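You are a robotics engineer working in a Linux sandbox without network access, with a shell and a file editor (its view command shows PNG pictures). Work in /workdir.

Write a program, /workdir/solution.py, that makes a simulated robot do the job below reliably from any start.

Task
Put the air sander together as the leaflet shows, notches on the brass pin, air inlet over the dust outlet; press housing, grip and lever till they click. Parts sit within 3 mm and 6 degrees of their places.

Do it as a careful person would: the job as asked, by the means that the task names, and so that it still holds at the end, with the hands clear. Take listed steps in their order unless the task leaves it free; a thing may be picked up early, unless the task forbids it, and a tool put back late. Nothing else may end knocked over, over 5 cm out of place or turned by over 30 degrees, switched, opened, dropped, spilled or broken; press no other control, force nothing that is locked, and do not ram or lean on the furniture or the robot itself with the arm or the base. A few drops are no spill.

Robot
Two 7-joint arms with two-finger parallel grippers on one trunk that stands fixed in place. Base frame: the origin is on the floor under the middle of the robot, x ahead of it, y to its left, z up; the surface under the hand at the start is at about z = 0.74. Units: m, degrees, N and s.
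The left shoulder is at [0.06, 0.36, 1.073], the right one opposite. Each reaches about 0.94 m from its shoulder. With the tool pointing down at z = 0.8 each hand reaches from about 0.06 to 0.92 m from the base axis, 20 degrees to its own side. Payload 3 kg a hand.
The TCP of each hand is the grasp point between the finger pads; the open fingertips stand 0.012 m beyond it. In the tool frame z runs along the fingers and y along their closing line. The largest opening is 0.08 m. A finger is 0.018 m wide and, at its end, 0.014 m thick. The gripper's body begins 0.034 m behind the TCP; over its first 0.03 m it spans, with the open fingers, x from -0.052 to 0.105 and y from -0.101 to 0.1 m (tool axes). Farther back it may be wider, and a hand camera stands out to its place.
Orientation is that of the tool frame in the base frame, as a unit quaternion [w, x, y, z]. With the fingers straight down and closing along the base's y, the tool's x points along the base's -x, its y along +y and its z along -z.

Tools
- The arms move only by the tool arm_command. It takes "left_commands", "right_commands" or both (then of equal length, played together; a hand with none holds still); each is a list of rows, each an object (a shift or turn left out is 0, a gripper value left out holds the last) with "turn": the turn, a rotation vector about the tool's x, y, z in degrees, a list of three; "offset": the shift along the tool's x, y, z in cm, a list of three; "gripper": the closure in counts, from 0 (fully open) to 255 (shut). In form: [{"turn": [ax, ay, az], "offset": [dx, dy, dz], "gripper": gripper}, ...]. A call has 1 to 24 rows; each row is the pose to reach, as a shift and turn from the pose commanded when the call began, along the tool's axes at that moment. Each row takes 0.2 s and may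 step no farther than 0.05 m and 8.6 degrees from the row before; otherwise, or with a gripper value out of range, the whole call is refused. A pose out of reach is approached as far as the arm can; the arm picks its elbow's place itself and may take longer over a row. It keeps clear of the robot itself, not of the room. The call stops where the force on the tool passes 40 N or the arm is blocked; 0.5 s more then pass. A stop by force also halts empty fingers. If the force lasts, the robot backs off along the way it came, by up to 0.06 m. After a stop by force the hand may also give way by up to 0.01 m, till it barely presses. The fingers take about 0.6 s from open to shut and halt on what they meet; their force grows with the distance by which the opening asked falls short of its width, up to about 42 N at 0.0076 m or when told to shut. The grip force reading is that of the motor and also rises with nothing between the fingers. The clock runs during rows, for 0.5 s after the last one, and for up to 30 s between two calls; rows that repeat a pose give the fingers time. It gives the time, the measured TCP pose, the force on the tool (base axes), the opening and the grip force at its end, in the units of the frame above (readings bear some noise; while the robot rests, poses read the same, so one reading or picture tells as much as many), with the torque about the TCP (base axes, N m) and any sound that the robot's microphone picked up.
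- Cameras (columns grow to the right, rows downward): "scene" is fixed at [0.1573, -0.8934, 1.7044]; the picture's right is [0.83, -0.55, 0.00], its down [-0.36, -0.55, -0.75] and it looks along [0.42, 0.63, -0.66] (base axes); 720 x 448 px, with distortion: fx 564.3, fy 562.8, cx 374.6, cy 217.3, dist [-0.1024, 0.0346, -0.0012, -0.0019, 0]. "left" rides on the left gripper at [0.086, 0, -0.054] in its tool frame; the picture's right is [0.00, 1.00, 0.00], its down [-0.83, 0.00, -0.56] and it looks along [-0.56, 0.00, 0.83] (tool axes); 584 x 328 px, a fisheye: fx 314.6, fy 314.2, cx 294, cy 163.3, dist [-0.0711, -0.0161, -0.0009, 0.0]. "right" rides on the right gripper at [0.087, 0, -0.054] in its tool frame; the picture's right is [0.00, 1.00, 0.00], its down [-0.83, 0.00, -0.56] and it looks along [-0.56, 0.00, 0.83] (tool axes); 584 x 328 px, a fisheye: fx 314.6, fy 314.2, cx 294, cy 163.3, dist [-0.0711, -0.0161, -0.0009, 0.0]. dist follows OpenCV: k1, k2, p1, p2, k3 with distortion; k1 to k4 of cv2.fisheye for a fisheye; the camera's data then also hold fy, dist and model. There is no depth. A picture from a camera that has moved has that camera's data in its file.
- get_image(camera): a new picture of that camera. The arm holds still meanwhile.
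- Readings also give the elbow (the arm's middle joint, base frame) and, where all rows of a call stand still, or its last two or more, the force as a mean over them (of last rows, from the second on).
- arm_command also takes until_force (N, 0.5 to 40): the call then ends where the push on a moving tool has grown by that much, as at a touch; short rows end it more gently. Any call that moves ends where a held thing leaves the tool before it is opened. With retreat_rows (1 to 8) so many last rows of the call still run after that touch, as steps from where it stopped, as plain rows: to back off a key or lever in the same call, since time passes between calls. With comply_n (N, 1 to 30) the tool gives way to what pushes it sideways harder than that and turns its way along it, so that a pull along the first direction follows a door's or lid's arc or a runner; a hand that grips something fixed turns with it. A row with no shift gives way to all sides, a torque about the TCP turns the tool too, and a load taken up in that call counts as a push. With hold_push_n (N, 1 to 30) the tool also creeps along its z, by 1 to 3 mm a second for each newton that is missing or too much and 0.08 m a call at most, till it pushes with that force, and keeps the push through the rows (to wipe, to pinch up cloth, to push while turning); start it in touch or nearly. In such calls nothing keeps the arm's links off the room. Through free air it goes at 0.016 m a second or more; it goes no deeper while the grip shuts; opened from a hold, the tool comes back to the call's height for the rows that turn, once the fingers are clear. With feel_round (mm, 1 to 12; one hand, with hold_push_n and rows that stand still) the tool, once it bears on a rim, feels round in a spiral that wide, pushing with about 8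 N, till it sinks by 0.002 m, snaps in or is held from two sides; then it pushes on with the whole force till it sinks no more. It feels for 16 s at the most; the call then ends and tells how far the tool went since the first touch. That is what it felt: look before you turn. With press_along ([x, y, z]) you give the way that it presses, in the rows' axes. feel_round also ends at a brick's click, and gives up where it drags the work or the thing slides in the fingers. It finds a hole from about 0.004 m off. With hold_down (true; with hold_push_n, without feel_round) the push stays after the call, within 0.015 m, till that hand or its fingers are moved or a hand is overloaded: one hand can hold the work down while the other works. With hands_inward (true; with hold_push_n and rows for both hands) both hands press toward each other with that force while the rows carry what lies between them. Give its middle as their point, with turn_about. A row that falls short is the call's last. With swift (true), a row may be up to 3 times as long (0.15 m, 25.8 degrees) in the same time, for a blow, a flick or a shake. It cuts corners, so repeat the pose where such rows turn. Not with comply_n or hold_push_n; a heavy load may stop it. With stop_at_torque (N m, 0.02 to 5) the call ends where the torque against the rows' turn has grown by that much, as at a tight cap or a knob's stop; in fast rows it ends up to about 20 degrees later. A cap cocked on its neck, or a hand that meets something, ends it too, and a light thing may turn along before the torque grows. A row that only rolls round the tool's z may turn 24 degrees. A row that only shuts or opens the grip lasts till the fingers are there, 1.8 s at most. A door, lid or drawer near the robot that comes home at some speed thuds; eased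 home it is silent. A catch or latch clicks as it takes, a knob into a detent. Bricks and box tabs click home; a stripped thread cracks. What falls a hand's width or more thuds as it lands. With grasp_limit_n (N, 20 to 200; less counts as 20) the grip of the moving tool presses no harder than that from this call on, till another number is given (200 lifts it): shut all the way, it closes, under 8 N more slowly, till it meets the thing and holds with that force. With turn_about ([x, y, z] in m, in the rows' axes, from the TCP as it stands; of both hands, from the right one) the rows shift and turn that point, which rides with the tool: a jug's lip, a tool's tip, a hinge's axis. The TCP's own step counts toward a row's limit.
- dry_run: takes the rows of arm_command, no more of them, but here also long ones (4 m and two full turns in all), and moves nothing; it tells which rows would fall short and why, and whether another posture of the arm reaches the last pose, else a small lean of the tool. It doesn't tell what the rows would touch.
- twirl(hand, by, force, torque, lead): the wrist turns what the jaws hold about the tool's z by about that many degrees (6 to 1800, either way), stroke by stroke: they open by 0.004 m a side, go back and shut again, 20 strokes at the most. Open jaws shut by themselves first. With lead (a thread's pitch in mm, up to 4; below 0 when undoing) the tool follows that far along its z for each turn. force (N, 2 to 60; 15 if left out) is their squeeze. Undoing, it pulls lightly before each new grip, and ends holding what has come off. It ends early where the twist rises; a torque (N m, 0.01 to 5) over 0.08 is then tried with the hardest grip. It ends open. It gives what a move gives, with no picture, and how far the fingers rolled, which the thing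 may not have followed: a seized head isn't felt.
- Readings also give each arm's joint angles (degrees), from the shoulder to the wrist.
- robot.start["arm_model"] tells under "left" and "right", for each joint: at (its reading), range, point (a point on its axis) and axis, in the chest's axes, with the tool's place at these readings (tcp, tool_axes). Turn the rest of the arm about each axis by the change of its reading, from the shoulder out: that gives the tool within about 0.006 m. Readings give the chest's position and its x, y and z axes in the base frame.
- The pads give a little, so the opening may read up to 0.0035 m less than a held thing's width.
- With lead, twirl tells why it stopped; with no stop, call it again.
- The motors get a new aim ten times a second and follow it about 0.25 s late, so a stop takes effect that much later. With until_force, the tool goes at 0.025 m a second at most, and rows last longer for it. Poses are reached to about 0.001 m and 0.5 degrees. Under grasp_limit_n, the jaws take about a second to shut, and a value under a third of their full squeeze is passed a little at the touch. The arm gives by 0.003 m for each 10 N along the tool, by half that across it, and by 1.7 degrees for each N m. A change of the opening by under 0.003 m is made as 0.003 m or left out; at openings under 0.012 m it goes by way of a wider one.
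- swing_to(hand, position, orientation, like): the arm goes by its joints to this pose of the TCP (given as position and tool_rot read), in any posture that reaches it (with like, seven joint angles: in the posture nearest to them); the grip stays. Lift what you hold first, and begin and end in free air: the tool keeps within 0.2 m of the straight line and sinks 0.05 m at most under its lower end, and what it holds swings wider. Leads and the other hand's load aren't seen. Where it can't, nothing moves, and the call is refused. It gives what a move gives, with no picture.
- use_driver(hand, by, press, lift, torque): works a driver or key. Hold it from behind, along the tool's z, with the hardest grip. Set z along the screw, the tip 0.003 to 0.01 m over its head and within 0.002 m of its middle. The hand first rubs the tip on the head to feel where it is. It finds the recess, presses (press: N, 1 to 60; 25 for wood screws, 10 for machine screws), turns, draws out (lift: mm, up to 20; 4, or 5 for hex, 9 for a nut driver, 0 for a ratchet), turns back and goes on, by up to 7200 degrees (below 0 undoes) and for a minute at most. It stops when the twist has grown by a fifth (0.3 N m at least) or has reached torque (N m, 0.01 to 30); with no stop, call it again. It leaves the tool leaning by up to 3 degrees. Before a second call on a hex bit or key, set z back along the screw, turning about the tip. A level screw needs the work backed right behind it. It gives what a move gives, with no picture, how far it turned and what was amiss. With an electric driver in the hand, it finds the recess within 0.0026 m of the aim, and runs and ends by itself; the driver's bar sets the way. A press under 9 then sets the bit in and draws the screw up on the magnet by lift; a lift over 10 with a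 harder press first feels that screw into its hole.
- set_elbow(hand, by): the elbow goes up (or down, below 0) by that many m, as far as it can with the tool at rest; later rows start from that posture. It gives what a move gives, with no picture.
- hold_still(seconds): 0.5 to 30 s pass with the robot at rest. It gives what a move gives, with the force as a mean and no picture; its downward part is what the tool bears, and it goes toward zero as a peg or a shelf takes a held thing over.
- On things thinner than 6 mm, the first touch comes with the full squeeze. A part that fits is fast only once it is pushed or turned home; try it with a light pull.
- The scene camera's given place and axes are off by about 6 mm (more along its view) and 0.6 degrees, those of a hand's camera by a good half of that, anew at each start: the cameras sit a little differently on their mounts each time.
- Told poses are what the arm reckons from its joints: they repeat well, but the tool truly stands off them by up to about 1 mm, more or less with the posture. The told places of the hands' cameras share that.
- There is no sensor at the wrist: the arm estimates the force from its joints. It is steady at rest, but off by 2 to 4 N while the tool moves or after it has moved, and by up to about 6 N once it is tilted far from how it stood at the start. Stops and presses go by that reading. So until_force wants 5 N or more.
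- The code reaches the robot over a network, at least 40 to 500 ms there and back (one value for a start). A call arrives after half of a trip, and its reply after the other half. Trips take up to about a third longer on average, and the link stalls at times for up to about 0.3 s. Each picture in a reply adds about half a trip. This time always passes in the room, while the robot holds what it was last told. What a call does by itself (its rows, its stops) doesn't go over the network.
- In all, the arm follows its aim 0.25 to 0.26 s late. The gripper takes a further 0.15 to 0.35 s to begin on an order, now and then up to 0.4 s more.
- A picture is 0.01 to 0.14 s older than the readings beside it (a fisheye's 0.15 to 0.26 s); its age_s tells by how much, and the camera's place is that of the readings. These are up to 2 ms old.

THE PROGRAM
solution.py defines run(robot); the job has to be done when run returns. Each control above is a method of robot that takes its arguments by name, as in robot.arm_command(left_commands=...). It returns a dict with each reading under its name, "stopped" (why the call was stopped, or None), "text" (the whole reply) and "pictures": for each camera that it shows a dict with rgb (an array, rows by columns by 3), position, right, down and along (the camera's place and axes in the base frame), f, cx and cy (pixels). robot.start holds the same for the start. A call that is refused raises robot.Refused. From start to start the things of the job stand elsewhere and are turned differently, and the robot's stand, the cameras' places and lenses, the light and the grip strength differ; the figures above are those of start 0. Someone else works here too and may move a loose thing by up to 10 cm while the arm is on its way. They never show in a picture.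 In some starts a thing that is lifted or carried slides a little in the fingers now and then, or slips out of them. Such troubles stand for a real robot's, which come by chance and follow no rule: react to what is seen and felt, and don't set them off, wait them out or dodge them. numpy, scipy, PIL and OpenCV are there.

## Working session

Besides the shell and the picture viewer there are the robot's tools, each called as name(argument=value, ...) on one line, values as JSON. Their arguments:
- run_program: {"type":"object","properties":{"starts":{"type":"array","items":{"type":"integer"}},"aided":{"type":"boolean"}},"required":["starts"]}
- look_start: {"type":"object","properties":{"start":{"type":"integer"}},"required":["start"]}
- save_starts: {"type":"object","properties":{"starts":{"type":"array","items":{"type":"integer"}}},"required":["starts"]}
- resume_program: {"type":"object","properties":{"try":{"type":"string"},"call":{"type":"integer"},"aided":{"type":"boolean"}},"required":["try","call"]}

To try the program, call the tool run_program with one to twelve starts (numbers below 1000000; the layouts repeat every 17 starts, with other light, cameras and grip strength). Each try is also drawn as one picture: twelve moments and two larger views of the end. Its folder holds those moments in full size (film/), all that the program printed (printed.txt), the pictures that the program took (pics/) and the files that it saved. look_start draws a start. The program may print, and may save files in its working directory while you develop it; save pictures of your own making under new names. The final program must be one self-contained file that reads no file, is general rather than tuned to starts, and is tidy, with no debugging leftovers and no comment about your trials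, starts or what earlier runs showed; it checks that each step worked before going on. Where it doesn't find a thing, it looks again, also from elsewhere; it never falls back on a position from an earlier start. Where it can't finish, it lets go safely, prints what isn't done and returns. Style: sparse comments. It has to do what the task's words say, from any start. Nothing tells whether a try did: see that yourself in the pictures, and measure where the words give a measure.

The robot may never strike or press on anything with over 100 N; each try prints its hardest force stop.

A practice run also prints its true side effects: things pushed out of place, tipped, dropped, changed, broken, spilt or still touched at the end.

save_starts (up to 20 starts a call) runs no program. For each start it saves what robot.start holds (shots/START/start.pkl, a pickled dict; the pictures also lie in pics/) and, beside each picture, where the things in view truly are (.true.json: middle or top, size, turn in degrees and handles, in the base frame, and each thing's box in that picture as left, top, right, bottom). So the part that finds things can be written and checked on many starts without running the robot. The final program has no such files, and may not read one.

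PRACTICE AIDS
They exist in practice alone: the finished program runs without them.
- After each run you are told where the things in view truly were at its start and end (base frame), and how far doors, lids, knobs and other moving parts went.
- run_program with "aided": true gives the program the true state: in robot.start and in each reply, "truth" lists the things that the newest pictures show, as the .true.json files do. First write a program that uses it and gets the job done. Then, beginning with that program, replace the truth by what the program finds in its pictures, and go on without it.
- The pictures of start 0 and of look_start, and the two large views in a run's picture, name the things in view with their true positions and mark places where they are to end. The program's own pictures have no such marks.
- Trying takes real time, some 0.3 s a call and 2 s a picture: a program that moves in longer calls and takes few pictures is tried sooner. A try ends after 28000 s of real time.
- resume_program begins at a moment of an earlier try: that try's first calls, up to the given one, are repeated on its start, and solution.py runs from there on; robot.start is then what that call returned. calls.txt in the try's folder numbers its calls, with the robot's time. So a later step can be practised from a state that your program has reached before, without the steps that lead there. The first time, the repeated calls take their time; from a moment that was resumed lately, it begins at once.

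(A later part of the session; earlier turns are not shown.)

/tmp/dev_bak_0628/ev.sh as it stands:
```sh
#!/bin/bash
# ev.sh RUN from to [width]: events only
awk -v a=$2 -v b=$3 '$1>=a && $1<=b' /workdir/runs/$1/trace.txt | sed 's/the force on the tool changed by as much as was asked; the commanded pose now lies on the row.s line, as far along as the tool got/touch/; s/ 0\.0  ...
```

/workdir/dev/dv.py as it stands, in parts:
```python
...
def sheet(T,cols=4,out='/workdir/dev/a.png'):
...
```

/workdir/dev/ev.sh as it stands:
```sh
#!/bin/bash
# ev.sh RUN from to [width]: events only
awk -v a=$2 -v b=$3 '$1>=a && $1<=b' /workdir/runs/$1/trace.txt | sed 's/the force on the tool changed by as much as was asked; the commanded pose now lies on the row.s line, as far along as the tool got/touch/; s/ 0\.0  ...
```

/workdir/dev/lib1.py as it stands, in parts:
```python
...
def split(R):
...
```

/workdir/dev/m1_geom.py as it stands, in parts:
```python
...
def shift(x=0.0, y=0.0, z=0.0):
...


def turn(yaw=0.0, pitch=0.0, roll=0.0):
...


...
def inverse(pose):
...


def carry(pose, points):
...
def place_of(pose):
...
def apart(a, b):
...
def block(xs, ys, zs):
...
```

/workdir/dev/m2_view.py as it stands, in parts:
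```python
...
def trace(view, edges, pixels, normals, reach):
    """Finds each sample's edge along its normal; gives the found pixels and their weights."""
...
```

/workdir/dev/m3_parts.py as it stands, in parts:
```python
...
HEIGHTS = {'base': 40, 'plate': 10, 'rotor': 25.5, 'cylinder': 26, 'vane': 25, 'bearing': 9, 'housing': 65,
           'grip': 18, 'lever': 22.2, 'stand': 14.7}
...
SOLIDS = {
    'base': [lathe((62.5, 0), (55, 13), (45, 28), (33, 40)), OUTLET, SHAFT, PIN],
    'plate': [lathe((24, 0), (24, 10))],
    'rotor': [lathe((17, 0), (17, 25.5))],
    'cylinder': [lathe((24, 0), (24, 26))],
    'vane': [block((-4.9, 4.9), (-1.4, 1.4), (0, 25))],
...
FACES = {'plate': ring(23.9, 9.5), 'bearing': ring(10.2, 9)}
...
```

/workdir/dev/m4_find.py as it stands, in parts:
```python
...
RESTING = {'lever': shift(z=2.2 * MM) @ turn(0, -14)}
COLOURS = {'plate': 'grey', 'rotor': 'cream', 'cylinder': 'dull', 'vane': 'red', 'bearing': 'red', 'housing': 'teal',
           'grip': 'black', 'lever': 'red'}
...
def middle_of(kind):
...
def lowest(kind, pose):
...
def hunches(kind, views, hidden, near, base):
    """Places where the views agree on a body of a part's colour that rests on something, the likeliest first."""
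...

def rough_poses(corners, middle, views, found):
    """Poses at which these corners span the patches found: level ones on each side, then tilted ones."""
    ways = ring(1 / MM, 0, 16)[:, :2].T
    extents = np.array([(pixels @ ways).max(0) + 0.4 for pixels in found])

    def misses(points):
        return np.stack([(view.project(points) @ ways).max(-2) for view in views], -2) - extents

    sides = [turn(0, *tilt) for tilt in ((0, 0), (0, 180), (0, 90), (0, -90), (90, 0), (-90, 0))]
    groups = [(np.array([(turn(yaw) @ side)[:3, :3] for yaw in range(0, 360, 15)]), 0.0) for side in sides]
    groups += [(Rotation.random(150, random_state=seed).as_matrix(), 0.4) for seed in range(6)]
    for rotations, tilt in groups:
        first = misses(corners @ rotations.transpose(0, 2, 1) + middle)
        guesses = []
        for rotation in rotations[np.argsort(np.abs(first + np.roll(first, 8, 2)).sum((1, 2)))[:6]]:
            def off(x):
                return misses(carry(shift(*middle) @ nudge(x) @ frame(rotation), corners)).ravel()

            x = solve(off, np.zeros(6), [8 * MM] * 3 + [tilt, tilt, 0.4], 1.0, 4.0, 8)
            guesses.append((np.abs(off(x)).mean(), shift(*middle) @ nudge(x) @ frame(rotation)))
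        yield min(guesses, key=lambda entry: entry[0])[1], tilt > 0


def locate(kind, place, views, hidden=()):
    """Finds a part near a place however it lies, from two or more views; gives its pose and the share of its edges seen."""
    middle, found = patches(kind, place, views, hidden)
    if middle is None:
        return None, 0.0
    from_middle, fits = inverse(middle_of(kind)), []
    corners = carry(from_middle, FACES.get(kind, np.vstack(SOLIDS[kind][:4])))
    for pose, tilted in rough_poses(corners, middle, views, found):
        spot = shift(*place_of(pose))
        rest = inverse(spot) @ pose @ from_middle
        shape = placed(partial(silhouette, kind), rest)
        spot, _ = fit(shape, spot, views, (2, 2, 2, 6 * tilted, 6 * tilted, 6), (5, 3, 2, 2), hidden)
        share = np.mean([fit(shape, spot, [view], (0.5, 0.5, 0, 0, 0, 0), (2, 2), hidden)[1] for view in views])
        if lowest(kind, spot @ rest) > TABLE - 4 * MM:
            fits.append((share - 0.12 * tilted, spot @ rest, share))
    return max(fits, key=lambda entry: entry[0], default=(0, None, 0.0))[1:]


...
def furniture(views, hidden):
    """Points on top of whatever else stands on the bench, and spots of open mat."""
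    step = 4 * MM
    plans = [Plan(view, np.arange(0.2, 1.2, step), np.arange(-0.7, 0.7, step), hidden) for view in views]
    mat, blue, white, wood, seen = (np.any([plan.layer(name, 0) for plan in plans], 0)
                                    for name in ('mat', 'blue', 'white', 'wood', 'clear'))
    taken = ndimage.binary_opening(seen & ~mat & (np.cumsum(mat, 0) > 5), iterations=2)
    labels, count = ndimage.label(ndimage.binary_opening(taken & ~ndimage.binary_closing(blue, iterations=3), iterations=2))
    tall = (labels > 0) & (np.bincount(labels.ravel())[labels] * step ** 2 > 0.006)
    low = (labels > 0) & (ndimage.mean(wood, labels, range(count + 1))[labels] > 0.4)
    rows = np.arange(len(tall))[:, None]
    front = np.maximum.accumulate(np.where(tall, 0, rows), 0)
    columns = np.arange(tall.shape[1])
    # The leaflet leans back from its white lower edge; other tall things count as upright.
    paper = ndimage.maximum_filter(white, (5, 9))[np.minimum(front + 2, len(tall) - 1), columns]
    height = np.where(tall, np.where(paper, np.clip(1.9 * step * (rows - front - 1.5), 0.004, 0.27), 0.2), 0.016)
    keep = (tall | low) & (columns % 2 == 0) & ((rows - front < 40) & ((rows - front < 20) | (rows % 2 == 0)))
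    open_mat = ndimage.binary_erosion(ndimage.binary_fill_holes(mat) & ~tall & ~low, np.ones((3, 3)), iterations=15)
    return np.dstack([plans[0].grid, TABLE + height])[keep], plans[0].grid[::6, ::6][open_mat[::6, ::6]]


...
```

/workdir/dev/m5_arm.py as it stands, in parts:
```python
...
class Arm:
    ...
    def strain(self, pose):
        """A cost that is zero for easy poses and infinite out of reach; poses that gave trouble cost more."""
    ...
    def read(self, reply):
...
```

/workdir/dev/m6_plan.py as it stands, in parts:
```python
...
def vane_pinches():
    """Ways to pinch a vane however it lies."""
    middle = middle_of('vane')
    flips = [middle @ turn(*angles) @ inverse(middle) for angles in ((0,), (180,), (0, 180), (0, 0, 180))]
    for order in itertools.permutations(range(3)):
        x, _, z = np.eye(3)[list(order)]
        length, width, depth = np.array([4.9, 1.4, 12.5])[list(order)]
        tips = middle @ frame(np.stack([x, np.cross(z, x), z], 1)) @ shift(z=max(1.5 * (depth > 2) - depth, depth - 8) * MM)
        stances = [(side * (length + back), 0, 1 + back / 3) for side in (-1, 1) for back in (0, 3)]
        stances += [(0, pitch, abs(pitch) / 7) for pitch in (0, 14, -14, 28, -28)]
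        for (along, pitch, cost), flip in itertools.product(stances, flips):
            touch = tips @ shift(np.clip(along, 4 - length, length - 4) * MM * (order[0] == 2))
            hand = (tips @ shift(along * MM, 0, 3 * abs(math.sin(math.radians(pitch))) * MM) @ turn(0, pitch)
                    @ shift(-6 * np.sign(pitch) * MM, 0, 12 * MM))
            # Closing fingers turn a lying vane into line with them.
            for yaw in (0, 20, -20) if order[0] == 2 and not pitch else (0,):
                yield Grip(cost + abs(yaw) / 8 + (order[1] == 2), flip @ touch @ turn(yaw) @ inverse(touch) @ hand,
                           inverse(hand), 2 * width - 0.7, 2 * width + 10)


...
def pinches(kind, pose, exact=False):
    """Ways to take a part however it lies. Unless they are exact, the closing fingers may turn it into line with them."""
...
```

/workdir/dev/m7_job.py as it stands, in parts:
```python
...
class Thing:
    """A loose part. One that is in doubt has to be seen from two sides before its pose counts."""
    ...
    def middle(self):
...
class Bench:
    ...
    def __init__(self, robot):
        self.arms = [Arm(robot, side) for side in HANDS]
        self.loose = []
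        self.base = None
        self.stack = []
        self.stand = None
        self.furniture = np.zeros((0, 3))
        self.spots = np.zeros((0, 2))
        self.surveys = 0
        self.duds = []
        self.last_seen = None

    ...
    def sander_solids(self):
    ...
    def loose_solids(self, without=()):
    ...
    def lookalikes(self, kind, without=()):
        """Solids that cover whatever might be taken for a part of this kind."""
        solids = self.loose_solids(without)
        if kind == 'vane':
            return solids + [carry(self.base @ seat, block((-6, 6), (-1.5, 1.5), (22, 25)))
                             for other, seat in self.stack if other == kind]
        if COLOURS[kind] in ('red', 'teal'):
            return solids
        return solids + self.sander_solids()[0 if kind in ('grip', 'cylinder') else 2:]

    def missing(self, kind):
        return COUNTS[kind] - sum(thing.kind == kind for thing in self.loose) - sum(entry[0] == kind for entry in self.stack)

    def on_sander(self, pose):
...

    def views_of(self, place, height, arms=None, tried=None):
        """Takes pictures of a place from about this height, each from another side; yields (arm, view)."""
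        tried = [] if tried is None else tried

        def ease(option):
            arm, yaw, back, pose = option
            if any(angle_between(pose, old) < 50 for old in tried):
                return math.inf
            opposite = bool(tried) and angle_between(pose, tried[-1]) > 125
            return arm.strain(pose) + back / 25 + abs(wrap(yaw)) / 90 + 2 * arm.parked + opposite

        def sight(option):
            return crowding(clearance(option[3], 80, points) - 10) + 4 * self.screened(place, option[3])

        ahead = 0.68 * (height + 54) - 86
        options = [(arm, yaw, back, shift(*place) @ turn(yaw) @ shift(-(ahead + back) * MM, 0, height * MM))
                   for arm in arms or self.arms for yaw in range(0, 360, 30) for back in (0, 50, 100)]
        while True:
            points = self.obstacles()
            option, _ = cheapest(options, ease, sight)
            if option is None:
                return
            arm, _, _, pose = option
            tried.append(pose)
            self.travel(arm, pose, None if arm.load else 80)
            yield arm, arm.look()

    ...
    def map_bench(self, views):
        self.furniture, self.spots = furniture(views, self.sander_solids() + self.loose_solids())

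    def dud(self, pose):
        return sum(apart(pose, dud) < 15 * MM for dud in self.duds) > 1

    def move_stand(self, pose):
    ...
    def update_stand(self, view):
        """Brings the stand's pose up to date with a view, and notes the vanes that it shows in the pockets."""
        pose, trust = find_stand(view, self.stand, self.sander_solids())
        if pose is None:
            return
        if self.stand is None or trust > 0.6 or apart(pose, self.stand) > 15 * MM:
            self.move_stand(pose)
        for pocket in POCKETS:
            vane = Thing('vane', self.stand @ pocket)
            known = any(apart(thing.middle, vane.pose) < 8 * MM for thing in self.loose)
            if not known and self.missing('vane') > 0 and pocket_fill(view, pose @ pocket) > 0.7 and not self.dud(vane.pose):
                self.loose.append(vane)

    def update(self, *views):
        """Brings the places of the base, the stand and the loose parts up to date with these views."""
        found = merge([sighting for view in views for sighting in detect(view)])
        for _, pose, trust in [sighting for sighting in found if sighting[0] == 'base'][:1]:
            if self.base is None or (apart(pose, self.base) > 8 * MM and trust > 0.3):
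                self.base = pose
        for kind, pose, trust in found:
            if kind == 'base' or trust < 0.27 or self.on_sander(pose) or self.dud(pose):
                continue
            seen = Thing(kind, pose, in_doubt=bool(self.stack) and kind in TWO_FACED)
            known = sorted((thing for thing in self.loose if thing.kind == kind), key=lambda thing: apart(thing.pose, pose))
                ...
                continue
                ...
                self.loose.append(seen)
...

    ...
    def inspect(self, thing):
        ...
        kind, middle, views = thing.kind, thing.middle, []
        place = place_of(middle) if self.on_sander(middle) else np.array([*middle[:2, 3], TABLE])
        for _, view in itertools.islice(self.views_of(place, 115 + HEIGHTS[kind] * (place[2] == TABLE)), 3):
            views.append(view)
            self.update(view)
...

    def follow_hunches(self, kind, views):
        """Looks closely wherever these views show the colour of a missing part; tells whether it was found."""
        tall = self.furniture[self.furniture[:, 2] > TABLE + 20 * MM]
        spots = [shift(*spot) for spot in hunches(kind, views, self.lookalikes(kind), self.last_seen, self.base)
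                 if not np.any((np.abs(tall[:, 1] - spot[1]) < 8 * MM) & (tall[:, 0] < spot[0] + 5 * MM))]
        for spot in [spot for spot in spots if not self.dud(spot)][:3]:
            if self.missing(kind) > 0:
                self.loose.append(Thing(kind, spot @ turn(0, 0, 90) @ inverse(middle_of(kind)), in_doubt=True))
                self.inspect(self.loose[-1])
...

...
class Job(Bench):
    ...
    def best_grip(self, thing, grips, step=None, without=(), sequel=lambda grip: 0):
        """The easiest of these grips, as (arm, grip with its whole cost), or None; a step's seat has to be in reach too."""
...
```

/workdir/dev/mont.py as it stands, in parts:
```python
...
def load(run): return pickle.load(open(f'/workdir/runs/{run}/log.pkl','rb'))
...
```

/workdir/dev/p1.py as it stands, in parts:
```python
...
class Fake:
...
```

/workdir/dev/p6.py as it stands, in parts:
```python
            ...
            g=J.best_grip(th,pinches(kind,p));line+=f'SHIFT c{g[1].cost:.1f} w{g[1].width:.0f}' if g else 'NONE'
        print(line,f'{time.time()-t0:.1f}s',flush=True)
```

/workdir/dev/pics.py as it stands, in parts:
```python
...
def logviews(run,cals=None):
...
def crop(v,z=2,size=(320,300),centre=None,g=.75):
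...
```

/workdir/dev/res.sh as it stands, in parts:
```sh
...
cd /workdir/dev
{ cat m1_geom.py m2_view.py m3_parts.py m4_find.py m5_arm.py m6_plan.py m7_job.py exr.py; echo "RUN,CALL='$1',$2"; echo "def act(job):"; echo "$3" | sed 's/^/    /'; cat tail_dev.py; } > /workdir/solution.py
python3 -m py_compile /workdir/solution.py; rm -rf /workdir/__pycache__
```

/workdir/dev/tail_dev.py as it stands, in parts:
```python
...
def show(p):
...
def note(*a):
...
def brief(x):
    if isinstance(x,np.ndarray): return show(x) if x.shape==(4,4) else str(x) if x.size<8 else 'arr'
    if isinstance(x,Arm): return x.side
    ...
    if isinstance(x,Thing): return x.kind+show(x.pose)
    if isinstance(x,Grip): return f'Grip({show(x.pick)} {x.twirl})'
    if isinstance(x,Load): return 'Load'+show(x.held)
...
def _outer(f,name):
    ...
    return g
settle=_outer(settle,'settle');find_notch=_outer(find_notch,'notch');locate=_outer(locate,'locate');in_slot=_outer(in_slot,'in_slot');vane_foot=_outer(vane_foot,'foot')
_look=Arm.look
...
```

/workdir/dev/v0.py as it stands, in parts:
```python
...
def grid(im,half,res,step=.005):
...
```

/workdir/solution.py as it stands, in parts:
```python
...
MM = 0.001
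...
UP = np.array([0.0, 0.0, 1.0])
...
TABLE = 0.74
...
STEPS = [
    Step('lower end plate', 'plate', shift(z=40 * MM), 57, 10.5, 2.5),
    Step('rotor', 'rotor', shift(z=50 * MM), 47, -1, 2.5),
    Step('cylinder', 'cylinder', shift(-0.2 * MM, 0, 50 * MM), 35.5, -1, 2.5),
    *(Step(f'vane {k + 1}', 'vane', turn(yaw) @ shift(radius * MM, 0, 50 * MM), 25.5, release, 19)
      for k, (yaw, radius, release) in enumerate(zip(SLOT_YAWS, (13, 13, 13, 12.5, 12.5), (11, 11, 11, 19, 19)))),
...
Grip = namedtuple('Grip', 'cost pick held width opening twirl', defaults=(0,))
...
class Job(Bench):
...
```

```bash
cd /workdir/dev; python3 - <<'E'
s=open('p6.py').read()
s=s.replace("        print(line,f'{time.time()-t0:.1f}s',flush=True)","""        if 'NONE' in line:
            rel=inverse(J.base)@th.middle;line+=f' az{math.degrees(math.atan2(rel[1,3],rel[0,3])):.0f} at{np.round(th.middle[:2,3],2)} base{np.round(J.base[:2,3],2)}'
            line+=' nofurn' if (setattr(J,'furniture',J.furniture[:0]) or J.best_grip(th,pinches(kind,p))) else ''
            line+=' noloose' if J.best_grip(th,pinches(kind,p),without=J.loose) else ''
            J.stand=None;line+=' nostand' if J.best_grip(th,pinches(kind,p),without=J.loose) else ''
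        print(line,f'{time.time()-t0:.1f}s',flush=True)""")
open('p6.py','w').write(s)
E
(python3 p6.py 1 vane 120 > /tmp/o1 &  python3 p6.py 2 lever,housing,grip,rotor,bearing 40 > /tmp/o2; wait); cat /tmp/o1 /tmp/o2 | awk '{k=$1" "(/NONE/?"none":/SHIFT/?"shift":"ok");c[k]++}END{for(k in c)print k,c[k]}' | sort; grep -h NONE /tmp/o1 /tmp/o2
```

```text
bearing none 7
bearing ok 27
bearing shift 6
grip none 1
grip ok 38
grip shift 1
housing none 1
housing ok 39
lever ok 39
lever shift 1
rotor ok 39
rotor shift 1
vane none 19
vane ok 77
vane shift 24
vane L4 tilt(90, 0) r74 NONE az31 at[0.36 0.04] base[0.43 0.06] 0.4s
vane L15 tilt(0, 90) r71 NONE az3 at[ 0.7  -0.05] base[0.7  0.02] 0.5s
vane L15 tilt(0, 90) r79 NONE az82 at[0.78 0.  ] base[0.7  0.02] 0.3s
vane L7 tilt(90, 0) r70 NONE az-34 at[ 0.58 -0.04] base[ 0.52 -0.01] 0.5s
vane L9 tilt(90, 0) r67 NONE az-4 at[ 0.53 -0.13] base[ 0.53 -0.07] 0.6s
vane L12 tilt(90, 0) r76 NONE az111 at[ 0.64 -0.15] base[ 0.62 -0.08] noloose nostand 0.4s
vane L16 tilt(90, 0) r68 NONE az-31 at[ 0.58 -0.14] base[ 0.61 -0.08] 0.4s
vane L15 tilt(90, 0) r71 NONE az25 at[ 0.72 -0.05] base[0.7  0.02] 0.5s
vane L7 tilt(0, 90) r78 NONE az6 at[0.59 0.01] base[ 0.52 -0.01] 0.5s
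vane L13 tilt(0, 90) r78 NONE az18 at[ 0.52 -0.06] base[ 0.59 -0.03] 0.4s
vane L9 tilt(0, 90) r71 NONE az-32 at[ 0.5  -0.13] base[ 0.53 -0.07] 0.4s
vane L7 tilt(90, 0) r69 NONE az-21 at[ 0.58 -0.03] base[ 0.52 -0.01] 0.5s
vane L15 tilt(90, 0) r69 NONE az101 at[0.77 0.03] base[0.7  0.02] 0.3s
vane L7 tilt(90, 0) r72 NONE az26 at[0.58 0.03] base[ 0.52 -0.01] 0.5s
vane L11 tilt(90, 0) r76 NONE az-15 at[0.62 0.03] base[0.54 0.01] 0.5s
vane L7 tilt(90, 0) r75 NONE az-63 at[ 0.56 -0.07] base[ 0.52 -0.01] noloose nostand 0.4s
vane L15 tilt(0, 90) r71 NONE az94 at[0.77 0.02] base[0.7  0.02] 0.2s
vane L3 tilt(0, 90) r73 NONE az-14 at[0.53 0.04] base[0.5 0.1] 0.5s
vane L6 tilt(90, 0) r72 NONE az14 at[ 0.68 -0.02] base[0.65 0.05] 0.4s
housing L8 tilt(0, -90) r214 NONE az61 at[ 0.84 -0.01] base[0.63 0.04] nofurn noloose nostand 0.5s
grip L6 tilt(0, 90) r113 NONE az18 at[ 0.7  -0.05] base[0.65 0.05] 1.1s
bearing L9 tilt(0, 25) r74 NONE az-38 at[ 0.49 -0.13] base[ 0.53 -0.07] 0.9s
bearing L4 tilt(0, 25) r76 NONE az-161 at[0.51 0.07] base[0.43 0.06] 0.8s
bearing L1 tilt(0, 25) r75 NONE az86 at[0.33 0.09] base[0.4  0.08] 0.6s
bearing L12 tilt(0, 25) r79 NONE az9 at[ 0.54 -0.09] base[ 0.62 -0.08] 1.1s
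bearing L9 tilt(0, 25) r73 NONE az-62 at[ 0.47 -0.11] base[ 0.53 -0.07] noloose nostand 0.8s
bearing L6 tilt(0, 90) r86 NONE az14 at[ 0.68 -0.03] base[0.65 0.05] noloose nostand 1.1s
bearing L14 tilt(0, 90) r83 NONE az13 at[ 0.68 -0.12] base[ 0.68 -0.03] noloose nostand 1.1s
```

```bash
cd /workdir/dev; python3 - <<'E'
s=open('m6_plan.py').read()
s=s.replace("for yaw in (0, 20, -20) if order[0] == 2 and not pitch else (0,):","for yaw in (0, 20, -20) if order[0] == 2 else (0,):")
s=s.replace("for pitch in (0, 14, -14, 28, -28)]","for pitch in (0, 14, -14, 28, -28, 40)]")
open('m6_plan.py','w').write(s)
E
python3 p6.py 1 vane 120 | awk '{k=$1" "(/NONE/?"none":/SHIFT/?"shift":"ok");c[k]++}END{for(k in c)print k,c[k]}'; cat l4.py | head -40; cat tr.py; for r in 7 8 9 11 12 13 15 16; do grep -c "locate" ../runs/020_start$r/trace.txt; done
```

```text
vane shift 24
vane none 19
vane ok 77
from l1 import *
V=logviews('016_start4');ns=list(V);T0=open('../runs/016_start4/trace.txt').read().split('\n')
kind='grip';n=int([l for l in T0 if '> pick '+kind in l][0].split()[0]);i=ns.index(n);vs=[V[ns[i]],V[ns[i+1]]]
t=[t for t in vs[1].truth if t['name']==NAME[kind]][0];p,s=locate(kind,np.array(t['centre']),vs);print(show(p),s,t['centre'])
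import sv
for s in range(34,51):
    V,tr=sv.survey_of(s);t=[t for t in tr if t['name']=='vane stand'][0];line=f'{s} '
    P=shift(*t['centre'][:2],TABLE)@turn(t['yaw'])
    for v in V:
        p,w=find_stand(v)
        if p is not None:
            d=inverse(P)@p;line+=f"[{d[0,3]*1e3:.0f},{d[1,3]*1e3:.0f},{wrap(heading(d),180):.0f} w{w:.2f} "+' '.join(f'{pocket_fill(v,p@k):.1f}'[-3:].replace('1.0','1').replace('nan','-') for k in POCKETS)+'] '
    F,spots=furniture(V,[]);low=F[np.abs(F[:,2]-TABLE-.016)<1e-6];r=[t for t in tr if t['name']=='lever rest'][0]
    d=np.linalg.norm(low[:,:2]-r['centre'][:2],axis=1)
    print(line,'low',(d<.055).sum(),(d>.055).sum())
import pickle,sys
L=pickle.load(open(f'/workdir/runs/{sys.argv[1]}/log.pkl','rb'));a,b=int(sys.argv[3]),int(sys.argv[4]);seen=set()
for l in L:
    if l['kind']=='pic' and a<=l['n']<=b and l['truth']:
        for t in l['truth']:
            k=(tuple(t['centre']),t['yaw'])
            if sys.argv[2] in t['name'] and k not in seen: seen.add(k);print(l['n'],t['name'],*k)
12
111
51
15
78
39
33
57
```

```bash
cd /workdir/dev; cat > n1.py <<'E'
from p1 import *
from pics import logviews
import sys,re
NAME={'plate':'end plate','rotor':'rotor','cylinder':'cylinder','vane':'vane','bearing':'bearing','housing':'housing','grip':'palm grip','lever':'throttle'}
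def jobat(V,v):
    J=Job(Fake());S=[x for x in V.values() if x.tag=='prepare/survey'];first=[x for x in V.values() if x.n>S[-1].n and x.loose][0]
    L={l['n']:l for l in pickle.load(open(f'/workdir/runs/{v.run}/log.pkl','rb')) if l['kind']=='pic'}
    J.base=v.base;J.loose=[Thing(k,p) for k,p in first.loose];J.map_bench(S)
    J.stack=v.stack;J.loose=[Thing(k,p) for k,p in v.loose];J.stand=L[v.n]['stand'];return J
def truths(v,kind): return [np.array(t['centre']) for t in v.truth or [] if NAME[kind] in t['name'] and 'stand' not in t['name'] and not(kind=='rotor' and 'vane' in t['name'])]
if __name__=='__main__':
  for run in sys.argv[1:]:
    V=logviews(run);T=open(f'../runs/{run}/trace.txt').read().split('\n');last=None
    for l in T:
        m=re.match(r'\s*(\d+)\s+> search (\w+) \[(.*)\]',l)
        if not m: continue
        n,kind=int(m[1]),m[2];near=np.array([float(x) for x in m[3].split()])
        vs=[v for k,v in V.items() if k>n][:2]
        if len(vs)<2 or not all('search' in v.tag for v in vs): continue
        J=jobat(V,vs[0])
        if J.missing(kind)<=0: continue
        known=[t.middle[:3,3] for t in J.loose if t.kind==kind]+[(J.base@s@middle_of(k))[:3,3] for k,s in J.stack if k==kind]
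        tr=[c for v in vs for c in truths(v,kind) if all(np.linalg.norm(c-k)>.012 for k in known)]
        key=(kind,tuple(np.round(tr[0],2)) if tr else None)
        if key==last: continue
        last=key;t0=time.time()
        tall=J.furniture[J.furniture[:,2]>TABLE+20*MM]
        H=[s for s in hunches(kind,vs,J.lookalikes(kind),near,J.base) if not np.any((np.abs(tall[:,1]-s[1])<8*MM)&(tall[:,0]<s[0]+5*MM))]
        print(run,n,kind,'true',np.round(tr[0],3) if tr else None,'hunch dist',[round(np.linalg.norm(h-tr[0])*1e3) if tr else np.round(h,2) for h in H[:6]],len(H),f'{time.time()-t0:.1f}s',flush=True)
E
(python3 n1.py 020_start7 020_start8 020_start9 020_start11 > /tmp/o1 & python3 n1.py 020_start12 020_start13 020_start15 020_start16 018_start10 > /tmp/o2; wait); cat /tmp/o1 /tmp/o2
```

```text
020_start13 278 rotor true [ 0.41 -0.25  0.76] hunch dist [835] 1 0.3s
020_start16 676 grip true [ 0.62 -0.07  0.85] hunch dist [193] 1 0.2s
```

```bash
cd /workdir/dev; ./ev.sh 020_start16 660 720 130 | head -30; python3 - <<'E'
from pics import *
vs=[v for n,v in logviews('020_start16').items() if 668<n<700][:4]+[v for n,v in logviews('020_start13').items() if 278<n][:2]
sheet([crop(v,.9,(530,300),(294,164)) for v in vs],3)
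E
```

```text
 662 > relocate grip[737 -133 749 | 0 0 90.0] (view658 view662)
 662 locate grip -> ([867 -125 781 | -1 -3 -26.4] 0.71)
 662 = relocate -> True
 662 > pick grip[867 -125 781 | -1 -3 -26.4] right Grip([0 0 17 | 30 -30 0.0] 0)
 667 X advance Trouble('the grip is not where it was')
 676 > relocate grip[867 -125 781 | -1 -3 -26.4] (view672 view676)
 676 locate grip -> ([887 -114 781 | 168 0 180.0] 0.40)
 676 = relocate -> False
 676 > search grip [ 0 -0 0.79]
 684 = inspect -> False
 693 > relocate grip[559 82 749 | 0 0 90.0] (view689 view693)
 693 locate grip -> (None 0.00)
 693 = relocate -> False
 697 > relocate grip[559 82 749 | 0 0 90.0] (view693 view697)
 697 locate grip -> (None 0.00)
 697 = relocate -> False
 697 > search grip [0 0 0.75]
 702 = inspect -> False
 710 > relocate grip[745 -50 749 | 0 0 90.0] (view706 view710)
 710 locate grip -> ([871 -123 786 | 121 0 90.0] 0.41)
 710 = relocate -> False
 714 > relocate grip[745 -50 749 | 0 0 90.0] (view710 view714)
 714 locate grip -> (None 0.00)
 714 = relocate -> False
 714 > search grip [ 0 -0 0.75]
 719 = inspect -> False
```

View /workdir/dev/a.png

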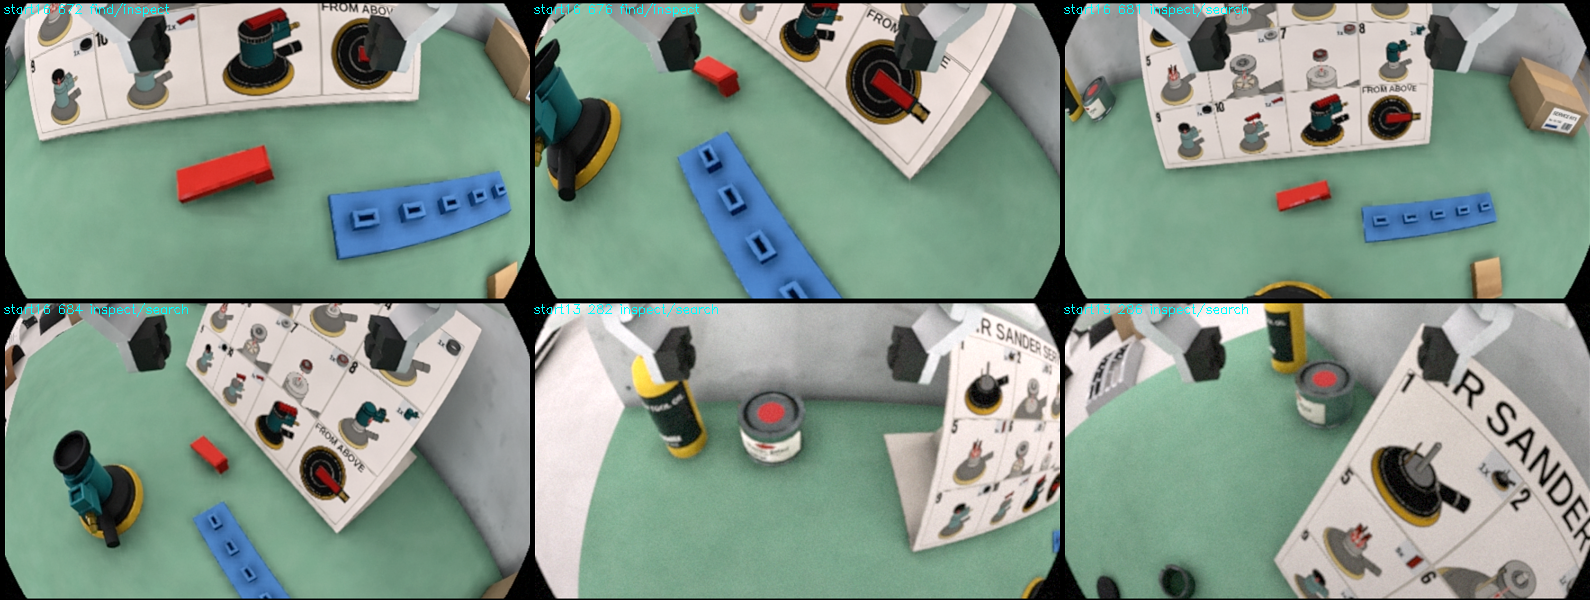

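```bash
cd /workdir/dev; cat > ed.py <<'E'
class F:
    def __init__(s,name): s.name=name;s.s=open(name).read()
    def rep(s,a,b,new):
        i=s.s.index(a);j=s.s.index(b,i+1) if b else len(s.s);s.s=s.s[:i]+new+s.s[j:];return s
    def sub(s,old,new):
        assert s.s.count(old)==1,(s.s.count(old),old);s.s=s.s.replace(old,new);return s
    def __enter__(s): return s
    def __exit__(s,t,*a):
        if t is None: open(s.name,'w').write(s.s)
E
python3 - <<'E'
from ed import F
with F('m4_find.py') as f:
    f.sub('''    """Points on top of whatever else stands on the bench, and spots of open mat."""''','''    """Points on top of whatever else stands on the bench, solids that fill the tall things, and spots of open mat."""''')
    f.sub('''    return np.dstack([plans[0].grid, TABLE + height])[keep], plans[0].grid[::6, ::6][open_mat[::6, ::6]]
''','''    tops = np.dstack([plans[0].grid, TABLE + height])
    slices = [tops[keep & tall & (np.abs(columns - middle) <= 4)] for middle in columns[::8]]
    return (tops[keep], [np.vstack([points, points * (1, 1, 0) + TABLE * UP]) for points in slices if len(points)],
            plans[0].grid[::6, ::6][open_mat[::6, ::6]])
''')
    f.sub("def rough_poses(corners, middle, views, found):","def rough_poses(kind, middle, views, found):")
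    f.sub('''    """Poses at which these corners span the patches found: level ones on each side, then tilted ones."""
''','''    """Poses of a part's middle at which it spans the patches found: level ones on each side, then tilted ones."""
    corners = carry(inverse(middle_of(kind)), FACES.get(kind, np.vstack(SOLIDS[kind][:4])))
''')
    f.sub("    sides = [turn(0, *tilt) for tilt in ((0, 0), (0, 180), (0, 90), (0, -90), (90, 0), (-90, 0))]",
          "    sides = [RESTING.get(kind, np.eye(4)), *(turn(0, *tilt) for tilt in ((0, 180), (0, 90), (0, -90), (90, 0), (-90, 0)))]")
    f.sub('''    from_middle, fits = inverse(middle_of(kind)), []
    corners = carry(from_middle, FACES.get(kind, np.vstack(SOLIDS[kind][:4])))
    for pose, tilted in rough_poses(corners, middle, views, found):
        spot = shift(*place_of(pose))
        rest = inverse(spot) @ pose @ from_middle
''','''    fits = []
    for pose, tilted in rough_poses(kind, middle, views, found):
        spot = shift(*place_of(pose))
        rest = inverse(spot) @ pose @ inverse(middle_of(kind))
''')
    f.sub('''        if lowest(kind, spot @ rest) > TABLE - 4 * MM:
            fits.append((share - 0.12 * tilted, spot @ rest, share))
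''','''        gap = (lowest(kind, spot @ rest) - TABLE) / MM
        if gap > -4:
            fits.append((share - 0.12 * tilted - 0.03 * min(abs(gap), 5) * (kind != 'vane'), spot @ rest, share))
''')
with F('m7_job.py') as f:
    f.sub("        self.furniture, self.spots = furniture(","        self.furniture, self.screens, self.spots = furniture(")
    f.sub("        self.spots = np.zeros((0, 2))\n","        self.screens = []\n        self.spots = np.zeros((0, 2))\n")
    f.rep("        solids = self.loose_solids(without)\n        if kind == 'vane':","    def missing(",'''        solids = self.screens + self.loose_solids(without)
        if kind == 'vane':
            return solids + [carry(self.base @ seat, block((-6, 6), (-1.5, 1.5), (22, 25)))
                             for other, seat in self.stack if other == kind]
        sander = self.sander_solids()
        return solids + {'plate': sander[2:], 'rotor': sander[2:], 'cylinder': sander, 'grip': sander[:2]}.get(kind, [])

''')
    f.sub("    def views_of(self, place, height, arms=None, tried=None):","    def views_of(self, place, height, arms=None, tried=None, distance=0):")
    f.sub("arm.strain(pose) + back / 25 +","arm.strain(pose) + abs(back - distance) / 25 +")
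    f.sub('''        place = place_of(middle) if self.on_sander(middle) else np.array([*middle[:2, 3], TABLE])
        for _, view in itertools.islice(self.views_of(place, 115 + HEIGHTS[kind] * (place[2] == TABLE)), 3):
''','''        if self.on_sander(middle):
            looks = self.views_of(place_of(middle), 100, distance=100 * (COLOURS[kind] not in ('red', 'teal')))
        else:
            looks = self.views_of(np.array([*middle[:2, 3], TABLE]), 115 + HEIGHTS[kind])
        for _, view in itertools.islice(looks, 3):
''')
    f.rep("        tall = self.furniture[self.furniture[:, 2] > TABLE + 20 * MM]\n        spots","            if self.missing(kind) > 0:\n                self.loose.append(Thing(kind, spot",'''        spots = [shift(*spot) for spot in hunches(kind, views, self.lookalikes(kind), self.last_seen, self.base)]
        spots = sorted(spots, key=self.letdowns)[:3] + [self.base @ STEPS[len(self.stack)].seat @ shift(z=25 * MM)]
        for spot in spots:
''')
    f.sub("            if self.missing(kind) > 0:\n                self.loose.append(Thing(kind, spot","            if self.missing(kind) > 0 and self.letdowns(spot) < 2:\n                self.loose.append(Thing(kind, spot")
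    f.sub('''    def dud(self, pose):
        return sum(apart(pose, dud) < 15 * MM for dud in self.duds) > 1
''','''    def letdowns(self, pose):
        """How often a part was looked for in vain at this place."""
        return sum(apart(pose, dud) < 15 * MM for dud in self.duds)
''')
    f.sub("and not self.dud(vane.pose)","and self.letdowns(vane.pose) < 2")
    f.sub("or self.on_sander(pose) or self.dud(pose):","or self.on_sander(pose) or self.letdowns(pose) > 1:")
with F('tail_dev.py') as f:
    f.sub("'dud',","'letdowns',")
    f.sub("settle=_outer(settle,'settle');","""_hunches=hunches
def hunches(*a):
    r=_hunches(*a);note('  hunches',a[0],[np.round(x*1e3).astype(int).tolist() for x in r[:6]]);return r
settle=_outer(settle,'settle');""")
    f.sub("return f'Grip({show(x.pick)} {x.twirl})'","return f'Grip({show(x.pick)} w{x.width:.0f}/{x.opening:.0f} c{x.cost:.1f} {x.twirl})'")
    f.sub("else str(x) if x.size<8 else 'arr'","else str(np.round(x*1e3).astype(int)) if x.size<8 else 'arr'")
E
cat > n2.py <<'E'
from n1 import *
for run in sys.argv[1:]:
    V=logviews(run);T=open(f'../runs/{run}/trace.txt').read().split('\n');seen=set()
    for i,l in enumerate(T):
        m=re.match(r'\s*(\d+)\s+> relocate (\w+)\[(\S+) (\S+) (\S+) \| (\S+) (\S+) (\S+)\] \(view(\d+) view(\d+)\)',l)
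        if not m: continue
        kind=m[2];vs=[V[int(m[9])],V[int(m[10])]];pose=shift(*[float(m[k])*MM for k in (3,4,5)])@turn(*[float(m[k]) for k in (6,7,8)]);mid=place_of(pose@middle_of(kind))
        tr=[c for v in vs for c in truths(v,kind) if np.linalg.norm(c-mid)<.05]
        if not tr or (kind,tuple(np.round(tr[0],3))) in seen: continue
        seen.add((kind,tuple(np.round(tr[0],3))))
        J=jobat(V,vs[1]);th=min([t for t in J.loose if t.kind==kind],key=lambda t:apart(t.middle,shift(*mid)))
        p,s=locate(kind,mid,vs,J.lookalikes(kind,(th,)))
        old=[x for x in T[i:i+8] if ' locate ' in x]
        print(run[4:],m[1],kind,'true',np.round(tr[0]*1e3),'new',None if p is None else re.sub(r'\.\d+','',show(p))+f' {s:.2f} gap{(lowest(kind,p)-TABLE)*1e3:.1f}','old',re.sub(r'\.\d+ ',' ',old[0].split('->')[1]) if old else '',flush=True)
E
(python3 n2.py 020_start7 020_start8 020_start9 020_start11 > /tmp/o1 2>&1 & python3 n2.py 020_start12 020_start13 020_start15 020_start16 018_start10 > /tmp/o2 2>&1; wait); cat /tmp/o1 /tmp/o2 | grep -v Warn | grep -v "e=Rot"
```

```text
start7 329 vane true [ 748. -153.  741.] new [746 -163 741 | 170 0 90] 1.00 gap-0.0 old  ([750 -139 741 | -9 0 90.0] 1.00)
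start7 394 vane true [631. 189. 753.] new [630 189 740 | -43 0 0] 0.99 gap0.1 old  ([630 189 740 | 136 0 0.0] 0.99)
start7 525 vane true [ 673. -131.  741.] new [662 -137 741 | 122 0 90] 0.99 gap0.5 old  ([683 -123 741 | -57 0 90.0] 0.99)
start7 619 vane true [ 736. -312.  741.] new [723 -310 740 | 87 0 90] 0.89 gap-0.4 old  ([748 -311 740 | -92 0 90.0] 0.89)
start8 396 vane true [609. -75. 741.] new [610 -61 740 | -6 0 90] 0.95 gap-0.4 old  ([607 -86 740 | 173 0 90.0] 0.95)
start8 458 vane true [439. 283. 753.] new [440 283 739 | -45 0 0] 1.00 gap-0.4 old  ([440 283 739 | 134 0 0.0] 1.00)
start8 532 vane true [601. -59. 741.] new [601 -46 741 | -4 0 90] 0.99 gap0.1 old  ([600 -70 741 | 175 0 90.0] 0.99)
start8 791 housing true [507. -62. 761.] new [526 -21 768 | -65 15 89] 0.83 gap-0.7 old  ([526 -21 768 | -65 15 89.8] 0.83)
start8 1017 lever true [644. -92. 751.] new [636 -118 748 | -85 -1 -62] 0.86 gap0.8 old  ([636 -118 748 | -85 -1 -62.9] 0.86)
start9 355 vane true [ 641. -149.  741.] new [650 -142 741 | -56 0 90] 1.00 gap0.5 old  ([650 -142 741 | -56 0 90.0] 1.00)
start9 645 housing true [ 527. -282.  761.] new [539 -324 767 | 158 14 89] 0.83 gap-0.5 old  ([539 -324 767 | 158 14 89.7] 0.83)
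start9 1041 housing true [ 421. -615.  761.] new [379 -602 768 | -68 14 -90] 0.85 gap-0.5 old  ([379 -602 768 | -68 14 -90.1] 0.85)
start11 319 vane true [633. -27. 741.] new [640 -36 741 | -142 0 90] 0.91 gap-0.1 old  ([640 -36 741 | -142 0 90.0] 0.91)
start11 429 vane true [416. 190. 753.] new [415 190 740 | -91 0 0] 1.00 gap0.0 old  ([415 190 740 | -91 0 0.0] 1.00)
start11 466 vane true [455.  43. 741.] new [467 38 740 | -113 0 90] 0.95 gap-0.4 old  ([467 38 740 | -113 0 90.0] 0.95)
start11 619 housing true [397. -90. 773.] new [390 -118 805 | 77 0 180] 0.70 gap-2.4 old  ([390 -118 805 | 77 0 180.0] 0.70)
start12 520 housing true [ 662. -135.  770.] new [628 -161 755 | 25 30 -17] 0.89 gap-1.2 old  ([628 -161 755 | 25 30 -17.3] 0.89)bash:  8898 Killed                     python3 n2.py 020_start12 020_start13 020_start15 020_start16 018_start10 > /tmp/o2 2>&1
```

```bash
cd /workdir/dev; ls; wc -l m*.py; cat build.sh chaos.sh; ls ../runs | tail -30
```

```text
a.png
b.png
b1.py
b2.py
build.sh
c.png
calL.npy
cal_005_start0_left.npy
cal_005_start0_right.npy
cal_005_start3_left.npy
cal_005_start3_right.npy
cal_005_start9_left.npy
cal_005_start9_right.npy
calls.py
chaos.py
chaos.sh
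col.py
col2.py
d.png
d1.py
dv.py
e1.py
ed.py
ev.sh
ex1.py
ex2.py
ex3.py
ex4.py
ex5.py
ex6.py
ex7.py
ex8.py
ex9.txt
exp.sh
exr.py
f1.py
f2.py
f3.py
g1.py
g2.py
g3.py
g4.py
g5.py
g6.py
h1.py
h2.py
k1.py
k2.py
l1.py
l2.py
l3.py
l4.py
lay.py
lib0.py
lib1.py
m0.png
m12.png
m1_geom.py
m2_view.py
m3_parts.py
m4.png
m4_find.py
m5_arm.py
m6_plan.py
m7_job.py
m8.png
m8_run.py
mont.py
moves.py
n1.py
n2.py
old1
old2
old3
p1.py
p2.py
p3.py
p4.py
p5.py
p6.py
pics.py
res.sh
s1.py
slips.py
st.py
sv.py
t.sh
tab.py
tail_dev.py
tr.py
v0.py
v1.py
v2.py
v3.py
v4.py
v5.py
v6.py
v7.py
v8.py
v9.py
vanes.pkl
vl.py
   148 m1_geom.py
   295 m2_view.py
   173 m3_parts.py
   341 m4_find.py
   190 m5_arm.py
   237 m6_plan.py
   819 m7_job.py
    11 m8_run.py
    13 mont.py
    14 moves.py
  2241 total
#!/bin/bash
cd /workdir/dev
cat m1_geom.py m2_view.py m3_parts.py m4_find.py m5_arm.py m6_plan.py m7_job.py m8_run.py > /workdir/solution.py
[ "$1" = final ] || cat tail_dev.py >> /workdir/solution.py
python3 -m py_compile /workdir/solution.py && wc -l /workdir/solution.py; rm -rf /workdir/__pycache__
#!/bin/bash
cd /workdir/dev; ./build.sh; echo "SEED=$1" >> /workdir/solution.py; cat chaos.py >> /workdir/solution.py; [ -n "$2" ] && echo "ODDS.update($2)" >> /workdir/solution.py; python3 -m py_compile /workdir/solution.py; rm -rf /workdir/__pycache__
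016_start1
016_start2
016_start4
016_start5
017_start0
017_start10
017_start11
017_start12
017_start13
017_start14
017_start15
017_start3
017_start6
017_start7
017_start8
017_start9
018_start0
018_start10
018_start14
018_start6
019_start10
020_start11
020_start12
020_start13
020_start15
020_start16
020_start7
020_start8
020_start9
021_start0
```

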